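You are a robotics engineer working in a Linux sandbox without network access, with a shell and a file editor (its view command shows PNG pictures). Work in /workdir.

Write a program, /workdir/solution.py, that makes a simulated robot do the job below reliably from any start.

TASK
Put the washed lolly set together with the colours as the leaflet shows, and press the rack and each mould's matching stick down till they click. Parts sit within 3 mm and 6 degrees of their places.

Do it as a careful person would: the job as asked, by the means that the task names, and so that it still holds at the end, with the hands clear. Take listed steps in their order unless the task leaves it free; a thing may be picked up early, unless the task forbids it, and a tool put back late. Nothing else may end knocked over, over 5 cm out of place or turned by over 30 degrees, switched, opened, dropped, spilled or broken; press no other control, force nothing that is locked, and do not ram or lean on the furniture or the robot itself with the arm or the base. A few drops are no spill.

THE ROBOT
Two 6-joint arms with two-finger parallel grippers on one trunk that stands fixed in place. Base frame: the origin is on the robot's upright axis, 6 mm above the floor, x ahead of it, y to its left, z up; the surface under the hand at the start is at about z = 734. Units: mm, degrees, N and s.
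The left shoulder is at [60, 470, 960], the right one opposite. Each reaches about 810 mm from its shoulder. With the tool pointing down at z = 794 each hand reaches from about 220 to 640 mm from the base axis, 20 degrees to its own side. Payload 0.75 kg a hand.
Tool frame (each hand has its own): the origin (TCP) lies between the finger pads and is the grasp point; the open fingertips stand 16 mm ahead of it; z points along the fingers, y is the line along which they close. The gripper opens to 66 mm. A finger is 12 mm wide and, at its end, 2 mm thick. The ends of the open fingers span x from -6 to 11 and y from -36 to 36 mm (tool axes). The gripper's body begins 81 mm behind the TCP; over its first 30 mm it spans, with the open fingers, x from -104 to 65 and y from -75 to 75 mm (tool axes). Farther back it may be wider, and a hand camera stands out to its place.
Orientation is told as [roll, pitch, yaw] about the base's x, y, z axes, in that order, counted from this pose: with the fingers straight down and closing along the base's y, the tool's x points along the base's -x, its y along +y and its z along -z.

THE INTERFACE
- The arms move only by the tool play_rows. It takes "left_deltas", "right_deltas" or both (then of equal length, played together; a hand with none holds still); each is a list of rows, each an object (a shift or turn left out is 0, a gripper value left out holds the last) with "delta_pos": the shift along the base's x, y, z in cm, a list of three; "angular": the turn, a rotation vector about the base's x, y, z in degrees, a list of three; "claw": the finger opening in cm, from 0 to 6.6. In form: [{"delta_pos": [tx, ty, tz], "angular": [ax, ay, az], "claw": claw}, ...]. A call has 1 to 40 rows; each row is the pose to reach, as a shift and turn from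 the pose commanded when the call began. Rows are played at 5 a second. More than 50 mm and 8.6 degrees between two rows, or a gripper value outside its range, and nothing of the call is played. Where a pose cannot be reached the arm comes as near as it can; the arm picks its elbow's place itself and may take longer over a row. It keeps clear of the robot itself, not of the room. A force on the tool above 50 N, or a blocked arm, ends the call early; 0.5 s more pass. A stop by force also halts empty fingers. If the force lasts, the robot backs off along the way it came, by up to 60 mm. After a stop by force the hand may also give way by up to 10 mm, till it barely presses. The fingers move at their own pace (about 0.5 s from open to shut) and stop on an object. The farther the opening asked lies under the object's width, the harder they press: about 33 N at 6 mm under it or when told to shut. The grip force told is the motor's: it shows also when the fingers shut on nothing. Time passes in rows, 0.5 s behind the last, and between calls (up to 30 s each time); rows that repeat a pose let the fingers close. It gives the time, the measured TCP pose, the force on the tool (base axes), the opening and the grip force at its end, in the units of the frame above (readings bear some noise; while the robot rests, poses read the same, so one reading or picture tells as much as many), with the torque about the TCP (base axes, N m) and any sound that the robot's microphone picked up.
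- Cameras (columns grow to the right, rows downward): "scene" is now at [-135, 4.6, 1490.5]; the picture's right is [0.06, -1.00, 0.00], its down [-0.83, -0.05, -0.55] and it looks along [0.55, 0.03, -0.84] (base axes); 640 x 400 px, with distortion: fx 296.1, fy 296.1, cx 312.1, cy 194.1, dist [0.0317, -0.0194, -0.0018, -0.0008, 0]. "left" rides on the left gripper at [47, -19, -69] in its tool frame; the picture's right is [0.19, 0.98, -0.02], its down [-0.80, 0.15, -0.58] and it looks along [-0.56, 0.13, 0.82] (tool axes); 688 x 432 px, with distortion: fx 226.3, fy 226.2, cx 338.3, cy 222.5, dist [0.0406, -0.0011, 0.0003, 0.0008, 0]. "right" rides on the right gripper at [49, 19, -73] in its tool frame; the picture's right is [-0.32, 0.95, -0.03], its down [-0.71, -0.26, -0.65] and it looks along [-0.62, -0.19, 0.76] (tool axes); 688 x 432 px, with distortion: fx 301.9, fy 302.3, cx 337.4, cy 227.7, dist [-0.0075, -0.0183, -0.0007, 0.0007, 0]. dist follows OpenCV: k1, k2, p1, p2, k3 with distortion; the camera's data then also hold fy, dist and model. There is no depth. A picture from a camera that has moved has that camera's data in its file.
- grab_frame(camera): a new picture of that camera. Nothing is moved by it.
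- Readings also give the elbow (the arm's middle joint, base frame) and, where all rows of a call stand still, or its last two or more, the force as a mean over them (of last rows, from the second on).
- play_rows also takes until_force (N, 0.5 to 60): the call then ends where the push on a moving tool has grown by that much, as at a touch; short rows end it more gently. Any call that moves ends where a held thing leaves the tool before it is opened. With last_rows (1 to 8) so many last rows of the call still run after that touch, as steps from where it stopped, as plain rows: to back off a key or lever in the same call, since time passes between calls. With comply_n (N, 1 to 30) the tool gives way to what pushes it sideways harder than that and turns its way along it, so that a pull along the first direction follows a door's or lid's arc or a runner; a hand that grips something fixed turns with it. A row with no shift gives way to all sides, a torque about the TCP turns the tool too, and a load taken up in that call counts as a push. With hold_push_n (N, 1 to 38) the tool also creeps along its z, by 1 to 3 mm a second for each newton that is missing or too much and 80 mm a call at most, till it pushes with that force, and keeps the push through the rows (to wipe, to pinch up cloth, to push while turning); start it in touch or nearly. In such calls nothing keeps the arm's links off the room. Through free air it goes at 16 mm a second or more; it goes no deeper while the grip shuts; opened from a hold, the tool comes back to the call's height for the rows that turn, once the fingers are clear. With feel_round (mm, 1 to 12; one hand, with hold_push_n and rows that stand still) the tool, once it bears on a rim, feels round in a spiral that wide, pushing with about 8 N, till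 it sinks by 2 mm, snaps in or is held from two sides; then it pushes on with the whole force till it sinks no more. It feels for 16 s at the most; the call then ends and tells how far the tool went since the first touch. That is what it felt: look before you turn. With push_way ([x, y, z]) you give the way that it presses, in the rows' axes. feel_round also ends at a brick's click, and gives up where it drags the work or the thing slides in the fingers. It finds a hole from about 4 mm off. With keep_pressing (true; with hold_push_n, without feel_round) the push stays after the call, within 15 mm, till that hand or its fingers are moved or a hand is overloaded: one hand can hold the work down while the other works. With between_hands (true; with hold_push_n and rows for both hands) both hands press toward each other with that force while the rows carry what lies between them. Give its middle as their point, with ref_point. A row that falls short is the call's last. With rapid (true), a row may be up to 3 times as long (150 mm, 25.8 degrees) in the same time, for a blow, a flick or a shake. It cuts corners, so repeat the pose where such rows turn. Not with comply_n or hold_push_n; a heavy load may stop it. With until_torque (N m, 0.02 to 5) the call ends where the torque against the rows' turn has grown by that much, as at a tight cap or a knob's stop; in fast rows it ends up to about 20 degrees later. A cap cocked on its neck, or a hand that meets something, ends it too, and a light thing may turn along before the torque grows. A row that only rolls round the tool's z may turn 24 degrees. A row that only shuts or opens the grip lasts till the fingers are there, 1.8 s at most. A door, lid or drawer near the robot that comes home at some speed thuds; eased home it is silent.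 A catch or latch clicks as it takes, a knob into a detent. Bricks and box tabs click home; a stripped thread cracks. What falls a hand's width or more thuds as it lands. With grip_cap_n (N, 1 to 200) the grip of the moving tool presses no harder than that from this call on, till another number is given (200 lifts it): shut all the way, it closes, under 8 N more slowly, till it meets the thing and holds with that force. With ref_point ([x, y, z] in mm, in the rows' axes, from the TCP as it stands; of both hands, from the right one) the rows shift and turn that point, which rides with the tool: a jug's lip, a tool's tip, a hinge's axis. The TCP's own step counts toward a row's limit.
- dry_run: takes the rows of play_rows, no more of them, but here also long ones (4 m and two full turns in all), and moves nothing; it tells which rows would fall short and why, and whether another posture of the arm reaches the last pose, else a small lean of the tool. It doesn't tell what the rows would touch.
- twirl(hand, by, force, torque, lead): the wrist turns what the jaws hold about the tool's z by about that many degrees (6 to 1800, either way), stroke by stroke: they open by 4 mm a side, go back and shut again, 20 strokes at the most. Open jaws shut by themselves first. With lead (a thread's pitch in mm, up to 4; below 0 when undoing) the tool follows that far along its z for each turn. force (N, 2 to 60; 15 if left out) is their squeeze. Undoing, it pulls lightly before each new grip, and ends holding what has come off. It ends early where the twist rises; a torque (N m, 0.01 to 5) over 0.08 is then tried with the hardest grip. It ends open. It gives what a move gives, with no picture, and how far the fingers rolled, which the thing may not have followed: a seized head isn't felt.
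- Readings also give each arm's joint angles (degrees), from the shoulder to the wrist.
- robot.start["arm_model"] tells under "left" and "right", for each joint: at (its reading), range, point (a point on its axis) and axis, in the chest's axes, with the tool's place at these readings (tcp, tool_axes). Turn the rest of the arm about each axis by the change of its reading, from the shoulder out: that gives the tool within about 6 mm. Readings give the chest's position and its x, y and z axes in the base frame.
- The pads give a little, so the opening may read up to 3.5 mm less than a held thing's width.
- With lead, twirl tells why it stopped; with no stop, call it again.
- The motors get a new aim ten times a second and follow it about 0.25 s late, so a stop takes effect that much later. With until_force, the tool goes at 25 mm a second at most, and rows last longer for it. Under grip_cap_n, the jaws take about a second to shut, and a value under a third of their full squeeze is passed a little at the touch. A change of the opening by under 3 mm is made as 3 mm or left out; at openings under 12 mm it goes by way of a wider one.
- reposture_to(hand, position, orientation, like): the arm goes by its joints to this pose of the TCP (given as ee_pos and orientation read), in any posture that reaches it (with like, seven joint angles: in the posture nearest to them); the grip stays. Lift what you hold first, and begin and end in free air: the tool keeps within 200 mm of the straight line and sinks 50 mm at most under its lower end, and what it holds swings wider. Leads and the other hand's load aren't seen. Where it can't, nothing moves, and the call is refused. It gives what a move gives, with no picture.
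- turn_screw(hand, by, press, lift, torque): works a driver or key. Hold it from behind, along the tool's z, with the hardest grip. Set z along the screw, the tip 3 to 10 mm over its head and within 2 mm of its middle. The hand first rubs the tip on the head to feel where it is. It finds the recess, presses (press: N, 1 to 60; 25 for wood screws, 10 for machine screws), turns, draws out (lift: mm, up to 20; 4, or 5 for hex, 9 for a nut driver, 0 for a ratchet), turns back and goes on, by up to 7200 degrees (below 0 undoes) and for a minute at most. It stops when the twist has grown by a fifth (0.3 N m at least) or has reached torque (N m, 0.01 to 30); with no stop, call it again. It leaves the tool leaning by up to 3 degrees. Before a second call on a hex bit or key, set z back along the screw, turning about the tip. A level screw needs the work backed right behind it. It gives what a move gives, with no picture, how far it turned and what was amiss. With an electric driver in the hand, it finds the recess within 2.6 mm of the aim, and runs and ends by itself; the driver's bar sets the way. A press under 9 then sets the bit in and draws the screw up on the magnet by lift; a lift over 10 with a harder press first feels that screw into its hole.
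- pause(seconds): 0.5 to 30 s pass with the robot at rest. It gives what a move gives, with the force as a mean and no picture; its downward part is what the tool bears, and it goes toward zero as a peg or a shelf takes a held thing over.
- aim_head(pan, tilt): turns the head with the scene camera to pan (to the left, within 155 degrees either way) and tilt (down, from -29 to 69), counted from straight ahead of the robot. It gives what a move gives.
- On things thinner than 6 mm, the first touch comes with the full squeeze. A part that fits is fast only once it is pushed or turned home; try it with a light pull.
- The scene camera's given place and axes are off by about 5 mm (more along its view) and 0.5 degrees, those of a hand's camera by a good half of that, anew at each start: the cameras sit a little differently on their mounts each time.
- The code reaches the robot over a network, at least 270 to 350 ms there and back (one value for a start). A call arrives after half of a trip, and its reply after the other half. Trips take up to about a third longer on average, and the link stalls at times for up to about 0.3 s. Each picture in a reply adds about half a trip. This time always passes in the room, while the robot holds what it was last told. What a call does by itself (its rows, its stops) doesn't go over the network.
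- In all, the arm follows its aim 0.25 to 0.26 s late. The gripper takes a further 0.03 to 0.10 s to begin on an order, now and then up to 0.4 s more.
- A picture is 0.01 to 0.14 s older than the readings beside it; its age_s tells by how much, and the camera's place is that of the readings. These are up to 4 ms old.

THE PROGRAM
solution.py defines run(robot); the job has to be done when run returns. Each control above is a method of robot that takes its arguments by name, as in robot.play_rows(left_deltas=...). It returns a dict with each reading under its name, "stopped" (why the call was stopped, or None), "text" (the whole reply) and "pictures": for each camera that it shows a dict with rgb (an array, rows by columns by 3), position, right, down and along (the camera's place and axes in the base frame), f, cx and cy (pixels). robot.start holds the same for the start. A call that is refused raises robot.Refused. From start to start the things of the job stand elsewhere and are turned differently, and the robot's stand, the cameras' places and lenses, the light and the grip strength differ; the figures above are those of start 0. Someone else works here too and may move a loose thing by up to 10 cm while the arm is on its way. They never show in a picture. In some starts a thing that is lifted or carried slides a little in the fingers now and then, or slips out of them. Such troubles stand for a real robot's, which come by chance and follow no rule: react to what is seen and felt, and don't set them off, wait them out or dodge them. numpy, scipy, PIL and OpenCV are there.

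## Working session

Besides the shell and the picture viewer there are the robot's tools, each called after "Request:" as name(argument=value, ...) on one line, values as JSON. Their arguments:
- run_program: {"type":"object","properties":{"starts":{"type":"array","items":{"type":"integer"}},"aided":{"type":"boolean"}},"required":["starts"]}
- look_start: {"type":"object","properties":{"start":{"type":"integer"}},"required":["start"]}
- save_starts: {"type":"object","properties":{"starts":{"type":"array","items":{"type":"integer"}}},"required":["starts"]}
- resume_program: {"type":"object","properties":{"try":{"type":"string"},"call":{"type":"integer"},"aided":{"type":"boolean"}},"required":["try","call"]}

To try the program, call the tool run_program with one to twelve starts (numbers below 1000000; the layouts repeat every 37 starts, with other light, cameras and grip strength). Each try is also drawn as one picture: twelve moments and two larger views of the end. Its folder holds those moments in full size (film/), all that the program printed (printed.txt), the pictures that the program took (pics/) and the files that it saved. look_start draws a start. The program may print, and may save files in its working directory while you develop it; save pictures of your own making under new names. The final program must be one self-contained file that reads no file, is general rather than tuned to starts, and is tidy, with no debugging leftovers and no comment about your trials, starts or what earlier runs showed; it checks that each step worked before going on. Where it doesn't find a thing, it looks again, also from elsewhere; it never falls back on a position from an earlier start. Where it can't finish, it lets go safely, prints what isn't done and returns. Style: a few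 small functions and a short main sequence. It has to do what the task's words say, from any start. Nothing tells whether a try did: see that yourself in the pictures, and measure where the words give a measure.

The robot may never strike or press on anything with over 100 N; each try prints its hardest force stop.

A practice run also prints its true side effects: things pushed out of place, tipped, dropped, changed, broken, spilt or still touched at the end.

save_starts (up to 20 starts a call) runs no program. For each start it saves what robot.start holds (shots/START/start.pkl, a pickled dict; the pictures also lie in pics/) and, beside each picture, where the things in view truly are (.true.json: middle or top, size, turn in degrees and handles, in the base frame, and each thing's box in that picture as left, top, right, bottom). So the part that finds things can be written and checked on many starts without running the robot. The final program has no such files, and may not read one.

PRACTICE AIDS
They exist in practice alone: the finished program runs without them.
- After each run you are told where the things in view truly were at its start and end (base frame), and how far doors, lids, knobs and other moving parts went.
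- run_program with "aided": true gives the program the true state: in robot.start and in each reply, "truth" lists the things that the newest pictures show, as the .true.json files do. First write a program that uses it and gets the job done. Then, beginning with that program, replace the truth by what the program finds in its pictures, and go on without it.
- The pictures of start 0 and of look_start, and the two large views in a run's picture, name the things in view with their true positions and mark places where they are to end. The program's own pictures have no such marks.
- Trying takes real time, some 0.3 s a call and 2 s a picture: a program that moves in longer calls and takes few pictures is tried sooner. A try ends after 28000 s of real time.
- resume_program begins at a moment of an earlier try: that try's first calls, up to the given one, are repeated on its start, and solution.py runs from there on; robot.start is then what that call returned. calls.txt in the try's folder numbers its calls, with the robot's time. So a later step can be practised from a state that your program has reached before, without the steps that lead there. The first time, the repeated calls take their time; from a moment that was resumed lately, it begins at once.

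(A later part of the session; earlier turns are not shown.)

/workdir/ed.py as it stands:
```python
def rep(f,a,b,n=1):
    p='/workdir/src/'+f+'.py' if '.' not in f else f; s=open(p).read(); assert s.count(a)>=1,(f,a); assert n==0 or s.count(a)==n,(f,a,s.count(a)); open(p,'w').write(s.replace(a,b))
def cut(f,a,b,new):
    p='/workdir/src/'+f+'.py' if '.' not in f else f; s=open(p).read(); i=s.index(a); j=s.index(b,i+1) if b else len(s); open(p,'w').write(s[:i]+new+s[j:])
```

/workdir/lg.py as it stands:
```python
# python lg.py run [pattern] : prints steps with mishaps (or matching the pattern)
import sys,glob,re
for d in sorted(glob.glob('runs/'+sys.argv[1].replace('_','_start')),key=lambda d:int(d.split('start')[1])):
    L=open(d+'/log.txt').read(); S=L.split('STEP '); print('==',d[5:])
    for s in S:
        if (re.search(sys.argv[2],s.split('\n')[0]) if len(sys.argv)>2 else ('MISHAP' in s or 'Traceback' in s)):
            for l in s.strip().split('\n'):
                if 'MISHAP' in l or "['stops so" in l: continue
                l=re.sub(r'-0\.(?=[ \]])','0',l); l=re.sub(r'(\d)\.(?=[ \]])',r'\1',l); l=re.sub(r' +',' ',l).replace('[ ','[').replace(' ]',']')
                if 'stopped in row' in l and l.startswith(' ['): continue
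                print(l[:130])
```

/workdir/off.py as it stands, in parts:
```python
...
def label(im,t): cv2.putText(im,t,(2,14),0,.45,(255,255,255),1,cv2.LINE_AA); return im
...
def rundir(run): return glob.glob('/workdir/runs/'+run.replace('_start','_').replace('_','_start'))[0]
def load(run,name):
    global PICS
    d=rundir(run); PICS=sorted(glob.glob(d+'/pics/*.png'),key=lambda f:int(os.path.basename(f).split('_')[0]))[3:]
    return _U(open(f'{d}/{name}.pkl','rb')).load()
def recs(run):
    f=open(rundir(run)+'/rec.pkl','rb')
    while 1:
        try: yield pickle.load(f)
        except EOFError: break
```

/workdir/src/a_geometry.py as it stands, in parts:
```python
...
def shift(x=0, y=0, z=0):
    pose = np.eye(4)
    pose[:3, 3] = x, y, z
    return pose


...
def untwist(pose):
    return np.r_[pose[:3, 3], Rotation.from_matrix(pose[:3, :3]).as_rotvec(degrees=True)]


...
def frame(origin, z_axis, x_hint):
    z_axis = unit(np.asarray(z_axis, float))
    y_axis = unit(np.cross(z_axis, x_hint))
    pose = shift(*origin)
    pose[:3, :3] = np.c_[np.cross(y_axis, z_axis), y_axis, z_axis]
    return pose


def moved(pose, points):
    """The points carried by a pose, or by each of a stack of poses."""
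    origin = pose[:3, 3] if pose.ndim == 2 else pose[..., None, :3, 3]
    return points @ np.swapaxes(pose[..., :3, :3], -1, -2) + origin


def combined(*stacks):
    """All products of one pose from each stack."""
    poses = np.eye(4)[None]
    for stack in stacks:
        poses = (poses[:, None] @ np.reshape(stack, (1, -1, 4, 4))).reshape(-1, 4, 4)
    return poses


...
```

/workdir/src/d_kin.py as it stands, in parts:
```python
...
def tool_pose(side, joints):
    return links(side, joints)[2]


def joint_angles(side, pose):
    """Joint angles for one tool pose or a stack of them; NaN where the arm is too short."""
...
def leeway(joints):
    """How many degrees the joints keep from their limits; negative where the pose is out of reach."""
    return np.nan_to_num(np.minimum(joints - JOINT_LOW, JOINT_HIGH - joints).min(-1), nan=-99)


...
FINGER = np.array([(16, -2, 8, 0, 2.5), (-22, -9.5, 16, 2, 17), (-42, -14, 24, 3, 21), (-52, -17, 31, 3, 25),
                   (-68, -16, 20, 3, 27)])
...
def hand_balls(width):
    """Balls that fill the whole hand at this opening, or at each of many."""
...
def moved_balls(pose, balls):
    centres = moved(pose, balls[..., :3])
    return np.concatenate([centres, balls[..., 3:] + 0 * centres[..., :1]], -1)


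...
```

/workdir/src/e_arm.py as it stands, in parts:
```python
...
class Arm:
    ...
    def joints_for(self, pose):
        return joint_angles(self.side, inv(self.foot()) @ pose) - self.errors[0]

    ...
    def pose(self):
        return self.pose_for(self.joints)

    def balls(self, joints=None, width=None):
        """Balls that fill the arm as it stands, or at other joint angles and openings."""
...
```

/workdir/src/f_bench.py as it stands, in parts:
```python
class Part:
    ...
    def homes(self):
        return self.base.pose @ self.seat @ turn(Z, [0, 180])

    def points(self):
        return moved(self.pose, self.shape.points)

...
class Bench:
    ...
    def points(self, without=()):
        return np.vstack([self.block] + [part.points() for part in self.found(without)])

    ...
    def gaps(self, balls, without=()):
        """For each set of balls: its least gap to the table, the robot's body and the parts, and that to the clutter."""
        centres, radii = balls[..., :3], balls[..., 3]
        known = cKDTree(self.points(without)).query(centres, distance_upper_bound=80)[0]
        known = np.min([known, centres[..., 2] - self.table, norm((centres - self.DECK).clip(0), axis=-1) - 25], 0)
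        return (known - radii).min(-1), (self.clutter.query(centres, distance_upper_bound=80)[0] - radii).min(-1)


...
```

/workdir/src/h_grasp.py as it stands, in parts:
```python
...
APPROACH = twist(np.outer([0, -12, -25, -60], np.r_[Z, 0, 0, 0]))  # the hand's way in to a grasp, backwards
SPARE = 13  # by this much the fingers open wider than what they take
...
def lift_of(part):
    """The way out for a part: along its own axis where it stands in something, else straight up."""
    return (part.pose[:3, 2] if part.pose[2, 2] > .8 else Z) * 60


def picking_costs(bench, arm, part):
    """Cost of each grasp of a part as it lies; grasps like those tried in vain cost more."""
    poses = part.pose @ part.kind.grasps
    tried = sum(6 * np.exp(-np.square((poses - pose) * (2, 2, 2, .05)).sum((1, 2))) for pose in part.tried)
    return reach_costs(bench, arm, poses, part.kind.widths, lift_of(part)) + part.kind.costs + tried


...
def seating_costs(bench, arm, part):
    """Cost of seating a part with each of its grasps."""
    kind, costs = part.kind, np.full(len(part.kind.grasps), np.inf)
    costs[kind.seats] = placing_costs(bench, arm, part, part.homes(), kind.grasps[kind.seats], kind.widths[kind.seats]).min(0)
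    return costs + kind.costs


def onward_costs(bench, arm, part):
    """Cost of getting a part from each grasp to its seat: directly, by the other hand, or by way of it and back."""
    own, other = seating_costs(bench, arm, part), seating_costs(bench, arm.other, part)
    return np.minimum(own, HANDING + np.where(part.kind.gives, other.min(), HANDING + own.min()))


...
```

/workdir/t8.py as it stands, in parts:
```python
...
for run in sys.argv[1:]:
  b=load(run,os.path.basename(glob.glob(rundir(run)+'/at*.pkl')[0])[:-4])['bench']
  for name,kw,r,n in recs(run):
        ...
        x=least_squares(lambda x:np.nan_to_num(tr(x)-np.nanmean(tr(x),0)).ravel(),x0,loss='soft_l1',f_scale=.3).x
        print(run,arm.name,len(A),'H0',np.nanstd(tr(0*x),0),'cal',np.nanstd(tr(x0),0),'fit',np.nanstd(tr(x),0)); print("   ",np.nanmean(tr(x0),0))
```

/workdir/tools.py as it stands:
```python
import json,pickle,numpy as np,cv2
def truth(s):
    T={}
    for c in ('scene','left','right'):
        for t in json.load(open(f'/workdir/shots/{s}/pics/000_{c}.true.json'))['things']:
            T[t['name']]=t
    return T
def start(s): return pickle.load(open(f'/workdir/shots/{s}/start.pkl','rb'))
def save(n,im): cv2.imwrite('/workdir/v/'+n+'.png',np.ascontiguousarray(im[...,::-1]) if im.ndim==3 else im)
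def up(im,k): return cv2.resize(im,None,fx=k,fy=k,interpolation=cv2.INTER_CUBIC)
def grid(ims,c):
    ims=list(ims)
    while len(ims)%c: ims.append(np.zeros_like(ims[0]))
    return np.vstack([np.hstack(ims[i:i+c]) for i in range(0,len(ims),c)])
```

```bash
cd /workdir && python - <<'E'
from ed import *
cut('t8.py',"        print(run,arm.name,len(A)",None,"""        print(run,arm.name,len(A),'H0',np.nanstd(tr(0*x),0).mean().round(2),'cal',np.nanstd(tr(x0),0).mean().round(2),'fit',np.nanstd(tr(x),0).mean().round(2),'x',x,'ori',untwist(inv(seg[0])@frame(seg[0][:3,3],-Z,-X))[3:],'mean',np.nanmean(tr(x),0))
""")
rep('t8.py',"b=load(run,os.path.basename(glob.glob(rundir(run)+'/at*.pkl')[0])[:-4])['bench']","b=load(run,os.path.basename(glob.glob(rundir(run)+'/at[1-9]*.pkl')[0])[:-4])['bench']")
E
python t8.py 023_0 024_13 025_1 025_13 025_4 025_19 025_22 | sed 's/  */ /g'; grep -h "commanded pose" runs/02[345]*/log.txt | grep '^the' | cut -c1-200
```

```text
023_0 left 65 H0 0.95 cal 0.65 fit 0.43 x [ 0.01 -0.19 8.79 0.49 -0.92 1.64] ori [ 0.4 -0.7 -0. ] mean [ 0.01 -1.06 -0.4 0.09 0.16 -1.62]
023_0 left 213 H0 1.57 cal 1.19 fit 0.5 x [ 0.24 0.29 13.35 1.37 0.52 7.32] ori [-5.52 -1.04 67.17] mean [-0.01 -1.03 0.38 -0.01 -0.07 -7.2 ]
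023_0 right 136 H0 1.57 cal 0.57 fit 0.48 x [ 1.81 -0.62 8.31 -1.22 -0.52 -13.95] ori [-0.7 -0.3 0.1] mean [ 0.02 -1.06 -0.22 0.18 0.07 -13.61]
024_13 left 257 H0 1.01 cal 0.51 fit 0.42 x [ 3.45 0.14 6.36 1.01 -0.56 10.64] ori [ 0.6 -0.4 -0.1] mean [ -0.03 -0.87 -0.46 0.02 0.04 -10.96]
024_13 right 22 H0 1.33 cal 0.7 fit 0.58 x [-1.62 -1.69 9.15 -1.11 -0.64 -5.88] ori [-0.7 -0.4 0.1] mean [-0.02 -1.19 0.11 0.01 -0.16 -5.96]
024_13 right 111 H0 1.97 cal 1.38 fit 0.47 x [ 5.07 2.13 16.14 -1.45 0.56 -4.09] ori [ 26.55 -13.29 -81.53] mean [-0.01 -0.75 -0.25 -0.05 0.04 -3.63]
025_1 left 248 H0 1.23 cal 0.63 fit 0.54 x [ -0.85 -0.34 6.7 1.22 -0.49 -31.41] ori [ 0.6 -0.5 -0. ] mean [ 0.09 -0.96 -0.4 0.05 0.06 31.5 ]
025_1 right 113 H0 0.94 cal 0.58 fit 0.39 x [ 0.98 -0.3 10.74 -0.9 -0.92 -3. ] ori [-0.6 -0.5 0.1] mean [-0.1 -1. -0.25 0.04 0.05 -3.1 ]
025_1 right 73 H0 0.87 cal 0.58 fit 0.46 x [ 2.14 2.74 5.77 -1.17 -0. 19.81] ori [ -8.26 -1.44 -39.33] mean [ 0.04 -1.19 0.16 0.08 -0.08 19.96]
025_13 left 29 H0 0.86 cal 0.43 fit 0.34 x [-0.65 1.61 8.36 0.87 -0.79 1.98] ori [ 0.6 -0.4 -0.1] mean [-0.08 -0.94 -0.16 0.01 -0.09 -2.03]
025_13 left 142 H0 1.31 cal 2.05 fit 0.42 x [ 1.4 -2.98 9.12 -0.66 0.82 8. ] ori [ 7.95 1.26 -177.86] mean [ 0.1 -1.01 -0.45 -0. 0.15 -7.94]
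025_13 right 51 H0 1.25 cal 0.84 fit 0.76 x [ 1.44 -0.45 3.93 -1.43 -0.41 18.73] ori [-0.7 -0.4 0.1] mean [ 0.17 -0.39 -1.06 -0.24 -0.14 18.64]
025_4 left 316 H0 1.08 cal 0.51 fit 0.44 x [-0.26 1.22 8.87 1. -0.74 -5.38] ori [ 0.7 -0.5 -0. ] mean [ 0.02 -0.87 -0.31 0.03 0.09 5.42]
025_4 right 135 H0 1.23 cal 0.51 fit 0.45 x [ -0.65 -0.14 11.79 -0.91 -0.84 -11.91] ori [-0.6 -0.5 0.1] mean [ 0.04 -1.17 -0.37 -0. 0.21 -11.79]
025_19 left 298 H0 0.98 cal 0.48 fit 0.39 x [-0.7 1.15 8.95 0.89 -0.76 2.92] ori [ 0.5 -0.5 -0. ] mean [-0.01 -0.97 -0.21 0.03 -0.02 -2.87]
025_19 right 89 H0 1.17 cal 0.46 fit 0.41 x [-0.36 -1.66 9.72 -1.06 -0.56 5.16] ori [-0.6 -0.3 0. ] mean [-0.02 -1.26 -0.22 0.06 0.09 5.14]
025_22 left 281 H0 1.1 cal 0.52 fit 0.42 x [-0.26 1.17 8.71 0.56 -1.09 43.75] ori [ 0.7 -0.5 -0.1] mean [ -0.04 -1.14 -0.18 0.06 0.06 -43.77]
025_22 right 269 H0 1.2 cal 0.54 fit 0.44 x [-0.81 -1.38 8.42 -1.05 -0.39 12.99] ori [-0.6 -0.3 0. ] mean [ 0. -1.16 -0.3 0.05 0.03 13.01]
the left arm stopped: stopped in row 26 (left hand): the held thing left the tool; the commanded pose is now the measured one
the right arm stopped: stopped in row 8 (right hand): the force on the tool passed its limit at 50 N (the readings are from after the stop); the commanded pose is now the measured one
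the right arm stopped: stopped in row 2 (right hand): the force on the tool passed its limit at 59 N (the readings are from after the stop); the commanded pose is now the measured one
the left arm stopped: stopped in row 7 (left hand): the held thing left the tool; the commanded pose is now the measured one
```

```bash
cd /workdir && python - <<'E'
from ed import *
cut('t8.py',"        print(run,arm.name,len(A)",None,"""        S=tool_pose(arm.side,joint_angles(arm.side,seg[0])-(0,1.05,.3,0,0,0)); x2=np.r_[(S-seg[0])[:3,3],untwist(inv(seg[0])@S)[3:]]
        print(run,arm.name,len(A),'H0',np.nanstd(tr(0*x),0).mean().round(2),'cal',np.nanstd(tr(x0),0).mean().round(2),'sag',np.nanstd(tr(x2),0).mean().round(2),'fit',np.nanstd(tr(x),0).mean().round(2),(x-x2)[:5])
""")
E
python t8.py 023_0 024_13 025_1 025_13 025_4 025_19 025_22 | sed 's/  */ /g'; python lg.py 025_1; python lg.py 025_4;  python lg.py 025_19
```

```text
023_0 left 65 H0 0.95 cal 0.65 sag 0.5 fit 0.43 [-0.11 -0.14 -0.36 -0.09 0.3 ]
023_0 left 213 H0 1.57 cal 1.19 sag 0.51 fit 0.5 [-1.06 1.58 2.16 0.11 0.01]
023_0 right 136 H0 1.57 cal 0.57 sag 0.61 fit 0.48 [ 2.27 0.2 -1.39 -0.04 0.14]
024_13 left 257 H0 1.01 cal 0.51 sag 0.61 fit 0.42 [ 3.75 -0.24 -2.99 -0.04 0.29]
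024_13 right 22 H0 1.33 cal 0.7 sag 0.6 fit 0.58 [-0.91 -0.43 -0.54 0.06 0.02]
024_13 right 111 H0 1.97 cal 1.38 sag 0.59 fit 0.47 [ 0.44 -0.32 3.04 -0.29 0.04]
025_1 left 248 H0 1.23 cal 0.63 sag 0.57 fit 0.54 [-0.31 -1.01 -2.77 0.16 0.36]
025_1 right 113 H0 0.94 cal 0.58 sag 0.41 fit 0.39 [ 0.2 -1.05 0.8 0.03 0.06]
025_1 right 73 H0 0.87 cal 0.58 sag 0.5 fit 0.46 [-2.25 -0.75 -1.31 0.15 0.28]
025_13 left 29 H0 0.86 cal 0.43 sag 0.38 fit 0.34 [-0.35 1.23 -0.98 -0.18 0.06]
025_13 left 142 H0 1.31 cal 2.05 sag 0.59 fit 0.42 [-1.81 0.17 -0.06 0.31 -0.11]
025_13 right 51 H0 1.25 cal 0.84 sag 0.81 fit 0.76 [ 2.15 0.81 -5.76 -0.25 0.26]
025_4 left 316 H0 1.08 cal 0.51 sag 0.45 fit 0.44 [ 0.36 0.46 -0.32 -0.05 0.11]
025_4 right 135 H0 1.23 cal 0.51 sag 0.47 fit 0.45 [-0.65 -0.13 1.64 0.17 -0.03]
025_19 left 298 H0 0.98 cal 0.48 sag 0.41 fit 0.39 [-0. 0.29 -0.34 -0.16 0.09]
025_19 right 89 H0 1.17 cal 0.46 sag 0.44 fit 0.41 [ 0.28 -0.54 0.23 0.11 0.11]
025_22 left 281 H0 1.1 cal 0.52 sag 0.44 fit 0.42 [ 0.13 0.69 -0.45 -0.49 -0.24]
025_22 right 269 H0 1.2 cal 0.54 sag 0.52 fit 0.44 [-0.06 -0.1 -0.47 0.12 0.29]
== 025_start1
set_aside red stick 85 172.2
 pick red stick left inf 0 [-0.3 0.9 0.2 542.8 -153.2 823]
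the red stick is out of the hands' reach
 search red stick 3 0.89 [540.4 -146.2 801.1] [0 0 1] 93
 pick red stick left inf 0 [-0.3 0.9 0.2 542.9 -153.2 823.2]
the red stick is out of the hands' reach
 search red stick 3 0.92 [540.4 -146.1 801.3] [0 0 1] 101
 pick red stick left inf 0 [-0.3 0.9 0.2 542.8 -153.2 823.3]
the red stick is out of the hands' reach
 search red stick 3 0.92 [540.4 -146.3 801.4] [0 0 1] 109
 pick red stick left inf 0 [-0.3 0.9 0.2 542.8 -153.2 823.4]
the red stick is out of the hands' reach
put_in purple stick 439 1003.3
 pick purple stick right 22.1 1776 [-0.1 -0.1 -1 326.9 -270.7 762.6]
 see purple stick 1 0.7 [-0.1 -0.1 0.3 0 0.3 0.1] 441
 see purple stick 1 0.61 [-0.1 0 0.1 0 -0.1 0] 443
 LAG right [3.2 3 11.4] 4 [-6.3 -2.3 37.9] 444
the right arm stopped: stopped in row 2 (right hand): the force on the tool passed its limit at 59 N (the readings are from after 
 pick purple stick right 22.7 582 [-0.1 -0.1 -1 322.4 -267.6 762.5]
 see purple stick 1 0.89 [0.1 0.1 -0.5 0 0.3 0.1] 451
 see purple stick 1 0.72 [0.3 -0.1 0.4 0 0.4 0.1] 453
 shut right purple stick 5.2 27.7 10 [-5.6 -2.4 -5.1 0.2 0 -1.1] 462 1051.1
the fingers have missed the purple stick
 [463 t1052.4] None ['heard: thud']
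 LAG right [3.9 -7.6 -7.1] 6 [-2 -0.8 -6.6] 465
 search purple stick 3 0.9 [352.1 -296.7 759.9] [0.8 -0.5 -0.4] 471
 pick purple stick right 17.8 467 [-0.5 -0.2 -0.8 332.3 -276.7 779.3]
 see purple stick 1 0.68 [0.2 0.1 0.2 0 0.5 -0.2] 473
 see purple stick 1 0.6 [-0.3 -0.1 -0.2 0 -0.6 0.2] 475
 shut right purple stick 7.2 8.3 0 [-0.8 0.3 -0.2 -0.1 -0.2 0.1] 477 1080.1
 meet 7.5 1205 [0 0.9 0.4]
 see purple stick 2 0.66 [-0.2 -0.3 0 -0.3 -0.1 0.1] 482
 see purple stick 3 0.76 [0.2 0.2 0.9 0.7 0.2 -0.4] 484
 shut left purple stick 11.6 12.8 0 [1.8 0.6 -0.9 0 0.2 -0.1] 486 1103.7
 see rack 2 0.98 [0.3 0.2 0 0 0 0.2] 493
 see purple stick 2 0.85 [-1 -0.2 -1.8 -0.8 0.4 0.6] 493
 down [0.6 0.4 1.9 0.2 -0.2 0] [1.6 -2.3 3.9]
 [506 t1143.5] None ['heard: snap']
 pressed True [-0.4 -0.3 -0.1 0 0 0.4] [0.3 0.2 3.8]
 see rack 2 0.98 [0.3 0.1 0 0 0 -0.1] 511
 see purple stick 2 0.99 [0.3 0.4 0.1 0.1 0.1 -0.4] 511
SEATED purple stick [-0.5 -0.1 -0.1 0.1 0.1 0.1] 511 1148.2
put_in orange stick 511 1148.2
 pick orange stick right 17.1 989 [-0.6 0.2 -0.8 310.1 -229.1 784.8]
 LAG right [4.2 10.2 4.9] 65 [-8.3 -3.1 1.3] 513
 see orange stick 1 0.0 [-0.8 -5.1 -1.9 -3.1 0 1.4] 514
the orange stick is not where it was
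 search orange stick 3 0.07 [295.6 -247.1 765.5] [-0.2 -0.9 -0.4] 522
 search orange stick 4 0.13 [297.3 -251.2 767.8] [-0.2 -0.9 -0.4] 530
 survey orange stick 26 0.36 582
the orange stick can't be found
 search orange stick 3 0.07 [291.9 -254.8 770.2] [-0.2 -0.9 -0.4] 590
 search orange stick 4 0.14 [297.7 -249.9 768.7] [-0.2 -0.9 -0.4] 598
withdraw 650 1401.1
Traceback (most recent call last):
 File "solution.py", line 1833, in run
 try: _run(REC)
 ~~~~^^^^^
 File "solution.py", line 1774, in run
 fill(bench, [stick for stick, mould in zip(bench.sticks, bench.moulds) if mould.placed])
 ~~~~^^^^^^^^^^^^^^^^^^^^^^^^^^^^^^^^^^^^^^^^^^^^^^^^^^^^^^^^^^^^^^^^^^^^^^^^^^^^^^^^^^^^
 File "solution.py", line 1763, in fill
 attempt(bench, put_in, waiting.pop(0))
 ~~~~~~~^^^^^^^^^^^^^^^^^^^^^^^^^^^^^^^
 File "solution.py", line 1698, in attempt
 step(bench, *parts)
 ~~~~^^^^^^^^^^^^^^^
 File "solution.py", line 1601, in put_in
 if in_place(bench, part):
 ~~~~~~~~^^^^^^^^^^^^^
 File "solution.py", line 1591, in in_place
 locate(bench, part.base, part)
 ~~~~~~^^^^^^^^^^^^^^^^^^^^^^^^
 File "solution.py", line 1236, in locate
 search(bench, part)
 ~~~~~~^^^^^^^^^^^^^
 File "solution.py", line 1224, in search
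 pose, match = recognise(bench, part, views, *WHOLE_TABLE)
 ~~~~~~~~~^^^^^^^^^^^^^^^^^^^^^^^^^^^^^^^^^^
 File "solution.py", line 1200, in recognise
 for seen in candidates(bench, views, part.colour, low, high) if views else ():
 ^^^^^^^^^^^^^^^^^^^^^^^^^^^^^^^^^^^^^^^^^^^^^^^^^^^^^^^^^^^^^^^^^
 File "solution.py", line 1076, in candidates
 hue = hue_at(near, moved(pose, kind.shape.core), colour)
 File "solution.py", line 433, in hue_at
 h, s, _ = cv2.cvtColor(np.concatenate(seen)[None], cv2.COLOR_RGB2HSV)[0].T
 ~~~~~~~~~~~~^^^^^^^^^^^^^^^^^^^^^^^^^^^^^^^^^^^^^^^^^^^^^^^
cv2.error: OpenCV(4.12.0) /io/opencv/modules/imgproc/src/color.cpp:199: error: (-215:Assertion failed) !_src.empty() in function '
== 025_start4
put_in yellow mould 318 676.8
 pick yellow mould left 47.4 343 [0.8 0.1 -0.7 732.6 255.5 811.2]
 see yellow mould 1 0.97 [-0.1 -0.1 0 0 0.1 3.5] 320
 LAG left [2.2 -0.2 9.7] 4 [-12.7 5.8 8.3] 321
 see yellow mould 1 1.0 [0.2 -0.6 0 0 0 0.5] 322
 LAG left [5.6 -3.3 27.2] 4 [-16.3 4.6 19.7] 323
the left arm is held up
 LAG left [-0.2 3.6 -10.6] 6 [14.5 -7.8 -4] 326
 pick yellow mould left 47.8 115 [0.7 0.1 -0.7 729.3 254.9 806.7]
 see yellow mould 1 0.97 [0.1 0.8 0 0 0 1] 329
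 see yellow mould 1 0.94 [0.1 0.2 0 0 0 0.3] 331
 shut left yellow mould 40.3 45.8 15 [1 0.5 -1 -0.4 0.3 -0.2] 336 715.6
 meet 22.5 28 [0.7 0.7 0.1]
 see yellow mould 2 0.87 [-1 -1.2 0.9 -0.3 0.8 -0.9] 341
 see yellow mould 3 0.85 [0.2 0.8 0.2 0.7 0.9 -0.2] 343
 shut right yellow mould 23.8 25.2 0 [0 0.3 0 -0.2 0.2 -0.2] 346 735.8
 meet 9.1 247 [0.2 0.9 0.4]
 see yellow mould 2 0.98 [-0.5 -0.6 -1.1 -0.8 -0.3 -0.5] 352
 see yellow mould 3 0.94 [0 0 -0.1 0.2 -0.2 -0.4] 354
 shut left yellow mould 27.7 32.2 0 [0.7 -0.5 -1.1 0 0.1 -0.3] 357 756.1
 see rack 2 0.96 [0 -0.2 0 0 0 0.1] 365
 see yellow mould 2 0.91 [0.4 -0.4 0.3 -0.1 -0.6 0.9] 365
 down [1.6 1.2 0.5 0.3 -0.2 -0.2] [0.3 -0.3 6.5]
 see rack 2 0.96 [0.3 0.4 0 0 0 0] 372
 see yellow mould 2 0.99 [-0.3 0.3 -0.6 0 0.1 -0.2] 372
SEATED yellow mould [0.9 0.8 -0.1 0.3 -0.1 -0.4] 372 792.3
== 025_start19
put_in red stick 393 853.3
 pick red stick right 21.7 723 [-0.1 0.2 -1 507.9 -139 773.2]
 see red stick 1 0.91 [0.3 0.2 0.5 0 0.2 -0.1] 395
 see red stick 1 0.88 [0.3 -0.1 -0.2 0 -0.1 0] 397
 shut right red stick 6.1 7.1 0 [0.4 0.2 0.4 0.3 0 0.5] 400 872.2
 meet 8.9 1153 [0.2 0.9 0.4]
 see red stick 2 0.27 [-0.1 -8.1 -0.9 -0.9 -1.8 0.3] 406
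the red stick is not where it was
 search red stick 3 0.9 [430.8 -8.4 906.3] [0.7 0.7 -0.1] 414
 meet 9.6 1151 [0.5 0.9 0.1]
 see red stick 2 0.96 [0.3 0 0.3 -0.2 0.3 -0.7] 418
 see red stick 3 0.96 [0 -0.1 0 0.2 0 -0.1] 420
 shut left red stick 9.9 11.2 0 [0.7 -0.2 -0.3 0.1 0 0.2] 422 929.1
 see rack 2 0.97 [-0.3 -0.1 0 0 0 0] 428
 see red stick 2 0.95 [-0.6 0 -0.5 0.6 0.5 0.5] 428
 down [-1.4 0.8 7 -0.1 0.3 0] [-1.8 1.7 8.7]
 [438 t958.4] None ['heard: snap']
 pressed True [-0.3 1.1 0.9 -0.1 0.2 0.1] [-2.7 3.9 5]
 see rack 2 0.96 [0.6 0.3 0 0 0 0] 443
 see red stick 2 0.97 [0.1 0 0.1 -0.1 -0.1 -0.2] 443
SEATED red stick [0.3 1.4 1 -0.1 0 -0.2] 443 962.9
```

```bash
cd /workdir && cat > pv.py <<'E'
# python pv.py run n... : raw pictures taken at those calls
from off import *
run=sys.argv[1]; d=rundir(run); P=sorted(glob.glob(d+'/pics/*.png'),key=lambda f:int(os.path.basename(f).split('_')[0]))[3:]
N=[n for name,kw,r,n in recs(run) if name=='grab_frame']; ims=[]
for a in sys.argv[2:]:
    k=int(np.argmin(np.abs(np.array(N)-int(a)))); ims.append(label(cv2.resize(cv2.imread(P[k])[...,::-1].copy(),(688,432)),f'{N[k]} '+os.path.basename(P[k])))
save('a',grid(ims,2))
E
python pv.py 025_1 441 443 453 467; python cj.py 025_1 442 465 | sed 's/  */ /g;s/q \[.*\] F/F/' | cut -c1-100
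```

```text
442 r 5 p [ 330 -267 789] F [2 1 4] 40.4
444 r 5 p [ 331 -268 774] F [-6 -2 38] 37.6
445 r 2 p [ 330 -269 774] F [-3 -2 10] 38.9 stopped in row 2 (right hand): the force on the tool pas
446 l 2 p [376 105 910] F [-2 0 1] 66.0
447 r 2 p [ 330 -269 774] F [-2 -2 8] 40.1
448 r 7 p [ 340 -260 836] F [ 1 -1 -6] 41.1
449 r 21 p [ 334 -260 828] F [1 0 3] 41.1
450 r 21 p [ 328 -260 822] F [2 2 2] 41.1
452 r 5 p [ 326 -264 788] F [2 1 4] 41.1
454 r 4 p [ 324 -266 766] F [-5 2 15] 40.1
455 r 2 p [ 322 -266 764] F [-4 1 16] 40.0
456 r 2 p [ 322 -266 763] F [-7 2 18] 40.1
457 r 2 p [ 322 -266 762] F [-6 3 18] 40.1
458 r 2 p [ 322 -266 762] F [-6 4 17] 40.1
459 r 2 p [ 322 -266 762] F [-7 4 17] 40.4
460 r 2 p [ 322 -267 761] F [-9 5 16] 40.3
461 r 2 p [ 322 -267 761] F [-11 5 16] 40.4
462 r 2 p [ 325 -274 758] F [0 2 7] 5.2
463 l 2 p [376 105 910] F [-2 0 2] 66.0 heard: thud
464 r 2 p [ 325 -275 759] F [-2 -2 9] 17.1
465 r 7 p [ 335 -274 810] F [-2 -1 -7] 18.1
```

View /workdir/v/a.png

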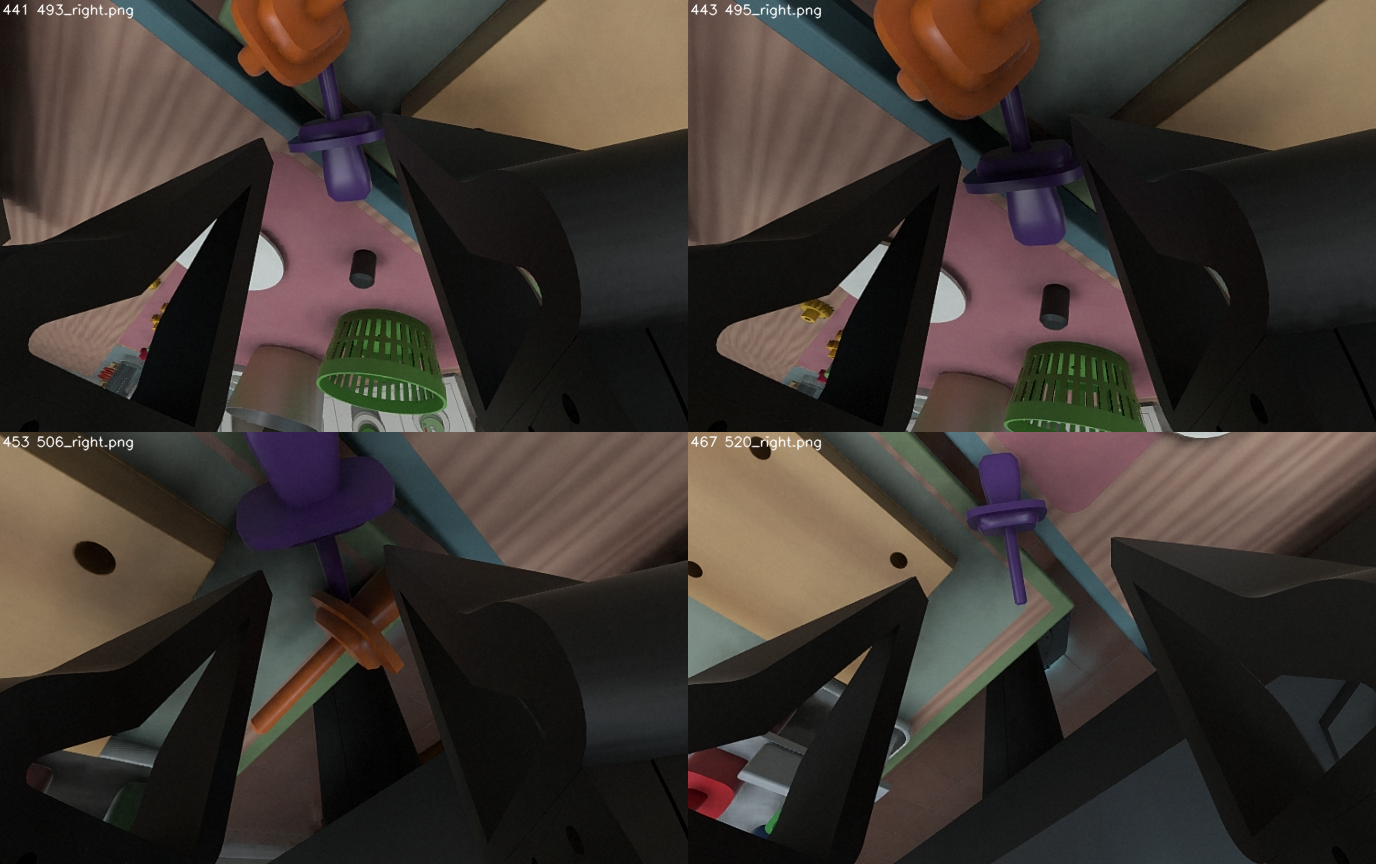

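```bash
cd /workdir && cat > t16.py <<'E'
from off import *
def dense(width):
    P=[]
    for z in np.arange(16,-68,-1.):
        x0,x1,i,o=(np.interp(-z,-FINGER[:,0],c) for c in FINGER.T[1:])
        P+=[(x,y,z) for x in np.linspace(x0,x1,12) for y in (i,o)]+[(x,y,z) for x in (x0,x1) for y in np.linspace(i,o,8)]
    P=np.array(P)+(0,width/2,0); return np.vstack([P,P*(1,-1,1)])
if __name__=='__main__':
    b=load('025_1','mis445')['bench']; p=[p for p in b.sticks if 'purple' in p.name][0]; T=p.tried[-1]
    for nm,T in (('goal',T),('now',b.arms[1].pose)):
        D=dense(40.4); B=moved_balls(T,hand_balls(40.4))
        for n,P in [('block',b.block)]+[(q.name,q.points()) for q in b.sticks]:
            d=cKDTree(P).query(moved(T,D))[0]; e=cKDTree(P).query(B[:,:3])[0]-B[:,3]
            if d.min()<20: print(nm,n,d.min().round(1),D[d.argmin()],e.min().round(1))
E
python t16.py; python lg.py 025_22 | cut -c1-110 | head -90
```

```text
goal block 0.4 [ -8.32  31.19 -16.  ] 1.5
goal purple stick 4.3 [ -7.72  21.73 -13.  ] 6.2
goal orange stick 8.3 [ 10.74 -27.66   3.  ] 8.9
now block 1.8 [-5.75 29.95 -3.  ] 3.1
now purple stick 4.3 [ -2.79 -20.41  12.  ] 5.3
now orange stick 9.4 [ 13.68 -21.62 -11.  ] 11.7
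== 025_start22
draw_near rack 116 250.5
 drag [514.7 -1.6] [350 -20] []
the rack's tabs are out of reach
 drag [514.7 -1.6] [350 -20] []
the rack's tabs are out of reach
 drag [514.7 -1.6] [350 -20] []
the rack's tabs are out of reach
 drag [514.7 -1.6] [350 -20] []
the rack's tabs are out of reach
draw_near rack 133 288.3
 search rack 3 0.96 [514.3 -2.2 801.4] [0 0 1] 140
 drag [514.3 -2.1] [350 -20] []
the rack's tabs are out of reach
 drag [514.3 -2.1] [350 -20] []
the rack's tabs are out of reach
put_in green mould 144 312.4
 pick green mould left 33.4 165 [-0.1 -0.6 -0.8 404.8 146.8 813.2]
 see green mould 1 0.84 [0 0 0 0 0 0.5] 146
 see green mould 1 0.87 [-0.2 0 0 0 0 0.3] 148
 shut left green mould 48.0 51.7 0 [0.5 0.3 0.3 0 -0.8 1] 154 330.2
 see rack 2 0.98 [0.5 -0.1 0 0 0 -0.1] 161
 see green mould 2 0.7 [-0.5 -3.4 0.7 0.5 1.3 12] 161
 LAG left [9.4 -2.5 42.2] 7 [5 -0.8 19.3] 163
the left arm is held up
the green mould can't be put down as it is held
 meet 37.3 22 [-0.5 0.8 0.4]
 see green mould 2 0.63 [-1.6 4.5 -0.2 3.6 1 -0.2] 172
 see green mould 3 0.61 [-1.5 -0.2 0.7 -0.3 1.7 -0.8] 174
 shut right green mould 27.5 28.1 0 [0.4 0 -1 0 0.1 0.2] 176 384.0
 meet 27.5 165 [-0.5 0.8 0.4]
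 see green mould 2 0.73 [2.3 0.3 -0.4 0.2 -2.2 1.5] 182
 see green mould 3 0.76 [0.3 -2.3 0.1 -1.8 -0.3 0.2] 184
 shut left green mould 53.1 51.7 10 [-0.2 -0.2 -0.9 0 -0.5 -0.7] 186 398.4
 see rack 2 0.97 [-3 5.4 0 0 0 -0.2] 192
 see green mould 2 0.44 [-1.4 -2.1 0.6 0.8 2.1 7.9] 192
the green mould is not where it was
 search green mould 3 0.72 [581 -18.6 832.4] [0 0 1] 200
 meet 39.0 266 [-0.8 0.5 -0.4]
 see green mould 2 0.62 [1.1 -0.1 0.6 0.6 -1.5 0.6] 204
 see green mould 3 0.66 [-0.1 0 0 0 0 -0.1] 206
 shut right green mould 27.5 28.1 0 [0 -0.5 -0.7 0 0.1 0] 208 446.5
 meet 29.2 136 [-0.6 0.2 -0.7]
 see green mould 2 0.61 [-0.3 -0.2 -1.1 0.1 0.6 1.8] 214
 see green mould 3 0.52 [-1.1 0.9 1.5 -0.5 1.1 -2.2] 216
 shut left green mould 41.0 42.4 0 [-0.5 0.2 -0.8 0.1 -0.1 -0.8] 219 463.1
 meet 37.6 263 [-0.1 0.8 -0.6]
 see green mould 2 0.7 [-0.3 0.8 -1 1.2 0.7 0.5] 225
 see green mould 3 0.71 [0.1 0.2 0 0.2 0 -0.5] 227
 shut right green mould 27.5 28.4 0 [-1.5 -0.7 -0.6 0 0 -0.2] 229 480.3
 meet 27.7 136 [-0.1 0.8 -0.6]
 see green mould 2 0.72 [-1.8 -0.4 0.1 -0.4 1 -2.2] 235
 see green mould 3 0.65 [0.2 -0.2 0.1 -0.2 -0.1 1] 237
 shut left green mould 40.6 42.4 0 [-0.3 0.4 0.2 0.2 0.1 -0.4] 239 493.6
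neither hand can seat the green mould
 LAG left [-0.5 2.6 -17.3] 6 [-0.5 2.4 -12.2] 244
 LAG left [6.5 -5.6 14.7] 28 [-9.3 7.6 0.8] 245
put_in red stick 547 1108.3
 pick red stick left inf 0 [-0.6 0.8 0 661.8 -125.7 754]
the red stick is out of the hands' reach
 search red stick 3 0.93 [640.2 -136.1 756.8] [0.7 0.7 -0.1] 555
 pick red stick left inf 0 [-0.6 0.8 0 661.1 -125.9 754.9]
the red stick is out of the hands' reach
 search red stick 3 0.91 [640.2 -135.8 756.3] [0.7 0.7 -0.1] 563
 pick red stick left inf 0 [-0.6 0.8 0 661 -125.6 754.7]
the red stick is out of the hands' reach
 search red stick 3 0.93 [640.1 -136 756.5] [0.7 0.7 -0.1] 572
 pick red stick left inf 0 [-0.6 0.8 0 660.9 -125.8 754.5]
the red stick is out of the hands' reach
put_in red stick 700 1420.1
 search red stick 3 0.94 [640.4 -135.7 756.5] [0.7 0.7 -0.1] 706
 pick red stick left inf 0 [-0.6 0.8 0 661.2 -125.5 754.8]
the red stick is out of the hands' reach
 search red stick 3 0.94 [640.3 -135.7 756.5] [0.7 0.7 -0.1] 714
 pick red stick left inf 0 [-0.6 0.8 0 661.1 -125.5 754.8]
the red stick is out of the hands' reach
 search red stick 3 0.93 [640.4 -135.9 756.5] [0.7 0.7 -0.1] 722
 pick red stick left inf 0 [-0.6 0.8 0 661.2 -125.7 754.7]
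the red stick is out of the hands' reach
 search red stick 3 0.91 [640.2 -136 756.8] [0.7 0.7 -0.1] 730
 pick red stick left inf 0 [-0.6 0.8 0 661.1 -125.8 755]
the red stick is out of the hands' reach
put_in red stick 732 1478.8
 search red stick 3 0.91 [640.2 -136.1 757] [0.7 0.7 -0.1] 738
 pick red stick left inf 0 [-0.6 0.8 0 661 -125.9 755.2]
the red stick is out of the hands' reach
 search red stick 3 0.91 [640.2 -136 756.8] [0.7 0.7 -0.1] 746
 pick red stick left inf 0 [-0.6 0.8 0 661 -125.8 755]
the red stick is out of the hands' reach
 search red stick 3 0.91 [640.3 -136 756.7] [0.7 0.7 -0.1] 754
```

```bash
cd /workdir && ls runs/025_start22/mis*.pkl | tail -3; cat > t17.py <<'E'
from off import *
b=load(sys.argv[1],sys.argv[2])['bench']; p=[p for p in b.parts if p.name==sys.argv[3]][0]
print(p.pose,b.table)
for arm in b.arms:
    poses=p.pose@p.kind.grasps
    J=arm.joints_for(np.concatenate([poses @ APPROACH[:, None], [shift(*lift_of(p)) @ poses]]))
    L=leeway(J); print(arm.name,(L>0).sum(1),(L>0).all(0).sum(),arm.errors[0])
    for i in np.argsort(-L.min(0))[:6]:
        B=arm.balls(J[0,i],p.kind.widths[i]+SPARE)
        if np.isfinite(B).all(): print(i,L[:,i],J[0,i],poses[i][:3,2],b.gaps(B))
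    print('own');
    ok=np.flatnonzero(b.gaps(moved_balls(poses,hand_balls(p.kind.widths+SPARE)))[0]>-1)
    for i in ok[np.argsort(-L[0,ok])[:6]]: print(i,L[:,i],J[0,i],poses[i][:3,2])
E
python t17.py 025_22 at700 'red stick' | sed 's/  */ /g' | grep -v nan; python pv.py 025_22 160 161 551 555
```

```text
runs/025_start22/mis746.pkl
runs/025_start22/mis754.pkl
runs/025_start22/mis762.pkl
[[ -0.71 0.07 0.71 640.11]
 [ 0.71 0.05 0.7 -136.03]
 [ 0.02 1. -0.08 756.46]
 [ 0. 0. 0. 1. ]] 737.4737719910462
left [0 0 0 0 0] 0 [ 1.52 -0.4 0.14 -6.63 1.42 0.44]
own
right [287 306 321 345 414] 280 [-0.22 0.19 0.11 2.14 -0.95 -0.01]
1710 [17.74 18.83 19.11 20.26 23.76] [ 35.7 50.76 74.71 -45.74 30.65 15.34] [ 0.61 0.01 -0.8 ] (np.float64(6.616209876571988), np.float64(38.59768220003695))
1842 [17.46 19.65 21.97 23.3 23.49] [ 29.23 51.04 69.4 -3.46 33.85 -17.72] [ 0.4 0.2 -0.89] (np.float64(6.624369957610185), np.float64(37.81041611695873))
1934 [16.77 16.93 17.18 18.22 20.92] [ 21.78 51.69 75.51 52.47 28.77 -62.33] [ 0.36 0.55 -0.75] (np.float64(6.606744859760717), np.float64(31.12918203857157))
1577 [17.48 19.46 20.51 22.57 16.52] [ 37.76 51.02 89.38 -119.58 30.89 76.82] [ 0.85 0.09 -0.52] (np.float64(5.895050783668239), np.float64(40.581162894752254))
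400 [17.61 19.57 20.7 22.78 16.48] [ 37.29 50.89 90.41 -121.57 31.06 -101.3 ] [ 0.85 0.09 -0.52] (np.float64(-16.989995171279887), np.float64(15.599460262568371))
1973 [16.47 16.69 16.99 18.15 20.61] [ 21.41 50.3 77.85 54.04 28.47 -64.36] [ 0.36 0.55 -0.75] (np.float64(6.621908701901544), np.float64(26.139205678716465))
own
1710 [17.74 18.83 19.11 20.26 23.76] [ 35.7 50.76 74.71 -45.74 30.65 15.34] [ 0.61 0.01 -0.8 ]
1577 [17.48 19.46 20.51 22.57 16.52] [ 37.76 51.02 89.38 -119.58 30.89 76.82] [ 0.85 0.09 -0.52]
1842 [17.46 19.65 21.97 23.3 23.49] [ 29.23 51.04 69.4 -3.46 33.85 -17.72] [ 0.4 0.2 -0.89]
1934 [16.77 16.93 17.18 18.22 20.92] [ 21.78 51.69 75.51 52.47 28.77 -62.33] [ 0.36 0.55 -0.75]
1973 [16.47 16.69 16.99 18.15 20.61] [ 21.41 50.3 77.85 54.04 28.47 -64.36] [ 0.36 0.55 -0.75]
1538 [16.26 18.26 19.97 22.07 16.2 ] [ 37.68 52.24 87.04 -117.92 30.34 74.84] [ 0.85 0.09 -0.52]
```

View /workdir/v/a.png

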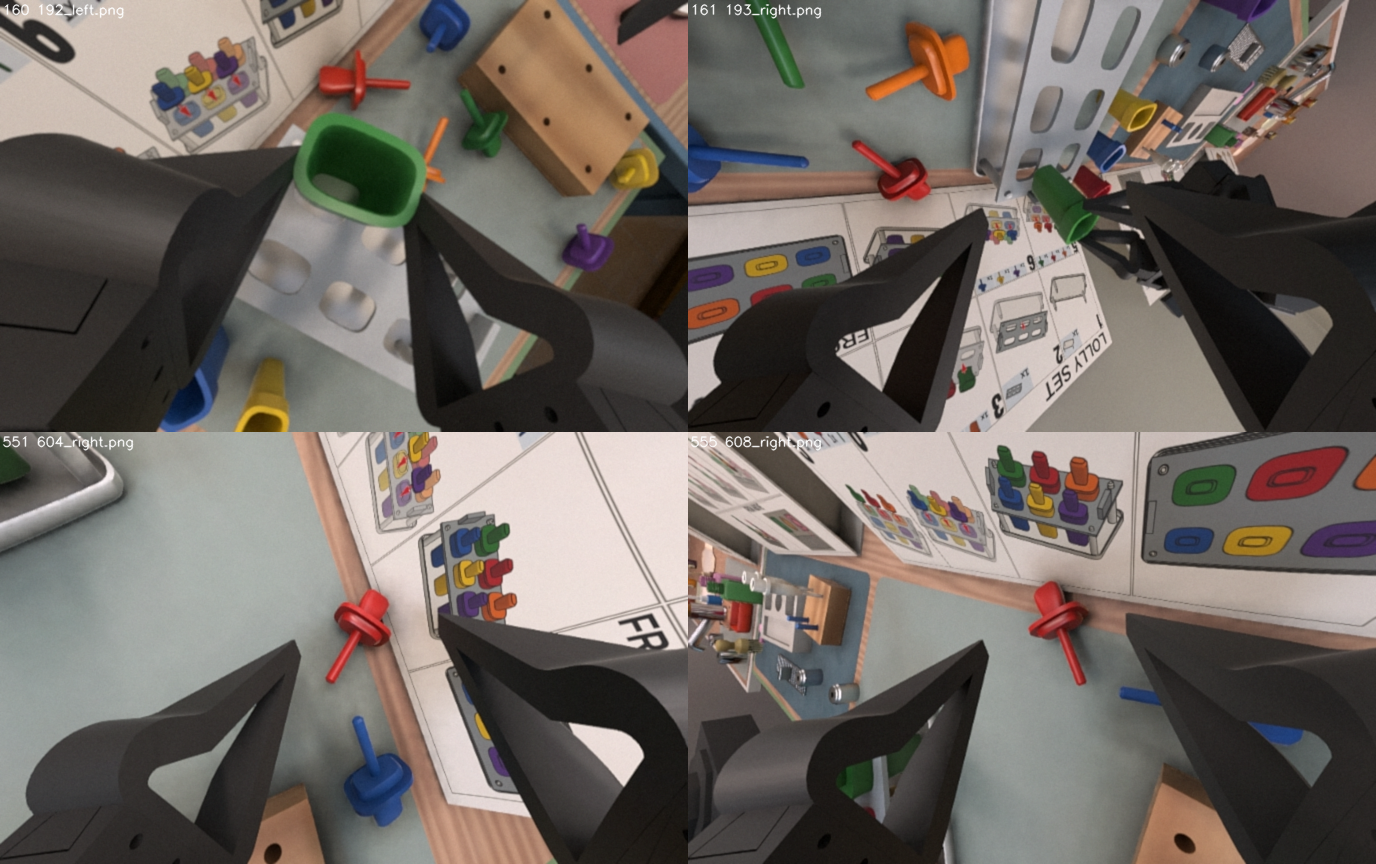

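```bash
cd /workdir && cat > t18.py <<'E'
from off import *
b=load(sys.argv[1],sys.argv[2])['bench']; p=[p for p in b.parts if p.name==sys.argv[3]][0]
for arm in b.arms:
    k=p.kind; poses=combined(p.homes(),k.grasps[k.seats]); W=np.tile(k.widths[k.seats],2)+SPARE/2
    J=arm.joints_for(np.concatenate([poses @ APPROACH[:, None], [shift(z=k.rise) @ poses]])); L=leeway(J)
    print(arm.name,seating_costs(b,arm,p).min(),picking_costs(b,arm,p).min(),onward_costs(b,arm,p).min(),(picking_costs(b,arm,p)+onward_costs(b,arm,p)).min())
    for i in np.argsort(-L.min(0))[:3]:
        B=arm.balls(J[0,i],W[i])
        if np.isfinite(B).all(): print(i,L[:,i],J[0,i],poses[i][:3,2],b.gaps(B))
E
python t18.py 025_22 at700 'red stick'; grep -n "red stick" runs/025_start22/log.txt | head -5; python t18.py 025_22 mis706 'red stick'
```

```text
left inf inf 14.621966706117174 inf
30 [ 7.95  8.09  8.01 -0.61 -0.37] [45.79 60.55 35.94 36.96 86.21 80.56] [-0.41 -0.29 -0.87] (np.float64(10.720091830007782), np.float64(inf))
19 [ 7.95  8.09  8.01 -0.61 -0.37] [45.79 60.55 35.94 36.96 86.21 80.56] [-0.41 -0.29 -0.87] (np.float64(10.720091830007782), np.float64(inf))
2 [ 8.35  8.5   8.44 -0.12 -0.63] [ 46.29  60.15  36.15  36.99  86.12 -98.91] [-0.41 -0.29 -0.87] (np.float64(10.71128152981996), np.float64(inf))
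right 2.621966706117173 5.051745792444624 2.621966706117173 inf
14 [31.94 33.07 34.35 38.11 41.47] [ 57.42  32.65  85.89 -11.83  43.94  27.21] [ 0.27  0.2  -0.94] (np.float64(10.746745359557845), np.float64(inf))
25 [31.94 33.07 34.35 38.11 41.47] [ 57.42  32.65  85.89 -11.83  43.94  27.21] [ 0.27  0.2  -0.94] (np.float64(10.746745359557844), np.float64(inf))
26 [30.68 31.98 33.34 36.67 35.28] [56.   37.82 74.63 -5.51 58.99 21.26] [ 0.14  0.11 -0.98] (np.float64(11.05925127873987), np.float64(inf))
5:[('stand', 0.84), ('rack', 1.0), ('red mould', 0.84), ('orange mould', 0.92), ('yellow mould', 0.89), ('green mould', 0.85), ('blue mould', 0.75), ('purple mould', 0.74), ('red stick', 0.91), ('orange stick', 0.88), ('yellow stick', 0.89), ('green stick', 0.83), ('blue stick', 0.79), ('purple stick', 0.88)]
215:STEP put_in red stick 547 1108.3
216: pick red stick left inf 0 [  -0.6    0.8    0.   661.8 -125.7  754. ]
217:the red stick is out of the hands' reach
219:  search red stick 3 0.93 [ 640.2 -136.1  756.8] [ 0.7  0.7 -0.1] 555
left inf inf 14.621966706117174 inf
30 [ 7.95  8.09  8.01 -0.61 -0.37] [45.79 60.55 35.94 36.96 86.21 80.56] [-0.41 -0.29 -0.87] (np.float64(10.720091830007782), np.float64(inf))
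19 [ 7.95  8.09  8.01 -0.61 -0.37] [45.79 60.55 35.94 36.96 86.21 80.56] [-0.41 -0.29 -0.87] (np.float64(10.720091830007782), np.float64(inf))
2 [ 8.35  8.5   8.44 -0.12 -0.63] [ 46.29  60.15  36.15  36.99  86.12 -98.91] [-0.41 -0.29 -0.87] (np.float64(10.71128152981996), np.float64(inf))
right 2.621966706117173 5.075178273959092 2.621966706117173 inf
14 [31.94 33.07 34.35 38.11 41.47] [ 57.42  32.65  85.89 -11.83  43.94  27.21] [ 0.27  0.2  -0.94] (np.float64(10.746745359557845), np.float64(inf))
25 [31.94 33.07 34.35 38.11 41.47] [ 57.42  32.65  85.89 -11.83  43.94  27.21] [ 0.27  0.2  -0.94] (np.float64(10.746745359557844), np.float64(inf))
26 [30.68 31.98 33.34 36.67 35.28] [56.   37.82 74.63 -5.51 58.99 21.26] [ 0.14  0.11 -0.98] (np.float64(11.05925127873987), np.float64(inf))
```

```bash
cd /workdir && python - <<'E'
import json
d=json.load(open('shots/22/pics/000_scene.true.json')); print(list(d)); print([ (k,v) for k,v in d.items() if k!='things']); print(d['things'][1])
from tools import *
print([(s,truth(s)['lolly stand']['yaw'],truth(s)['lolly rack']['yaw']) for s in range(37) if 'lolly stand' in truth(s) and 'lolly rack' in truth(s)])
E
ls pics start0 start0/pics
```

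```text
['time_s', 'things']
[('time_s', 0.0)]
{'name': 'blue lolly mould', 'centre': [563.0, 139.0, 775.0], 'size': [49.0, 35.0, 75.0], 'yaw': 155.0, 'tilt': 0, 'foot_top_z': [738.0, 812.0], 'box': [187, 191, 206, 209]}
[(0, -96.0, 99.0), (1, 89.0, -88.0), (2, -95.0, -77.0), (3, -79.0, -72.0), (4, -91.0, 83.0), (5, -86.0, -95.0), (6, -95.0, -94.0), (7, -106.0, -102.0), (8, -79.0, -61.0), (9, -114.0, -119.0), (10, -88.0, -89.0), (11, -99.0, -95.0), (12, -102.0, 100.0), (13, -93.0, -95.0), (14, -92.0, -104.0), (15, 108.0, -102.0), (16, -101.0, 87.0), (17, -82.0, -84.0), (18, -96.0, -103.0), (19, 86.0, 88.0), (20, -85.0, -87.0), (21, -71.0, -88.0), (22, -169.0, 95.0), (23, 97.0, -81.0), (24, -105.0, -98.0), (25, -65.0, -68.0), (26, -14.0, -102.0), (27, -103.0, 77.0), (28, 81.0, -106.0), (29, 98.0, -92.0), (30, -87.0, -99.0), (31, 75.0, -87.0), (32, -86.0, -81.0), (33, 78.0, -8.0), (34, 153.0, -109.0), (35, -102.0, -105.0), (36, -110.0, -90.0)]
pics:

start0:
pics

start0/pics:
000_left.json
000_left.png
000_right.json
000_right.png
000_scene.json
000_scene.png
```

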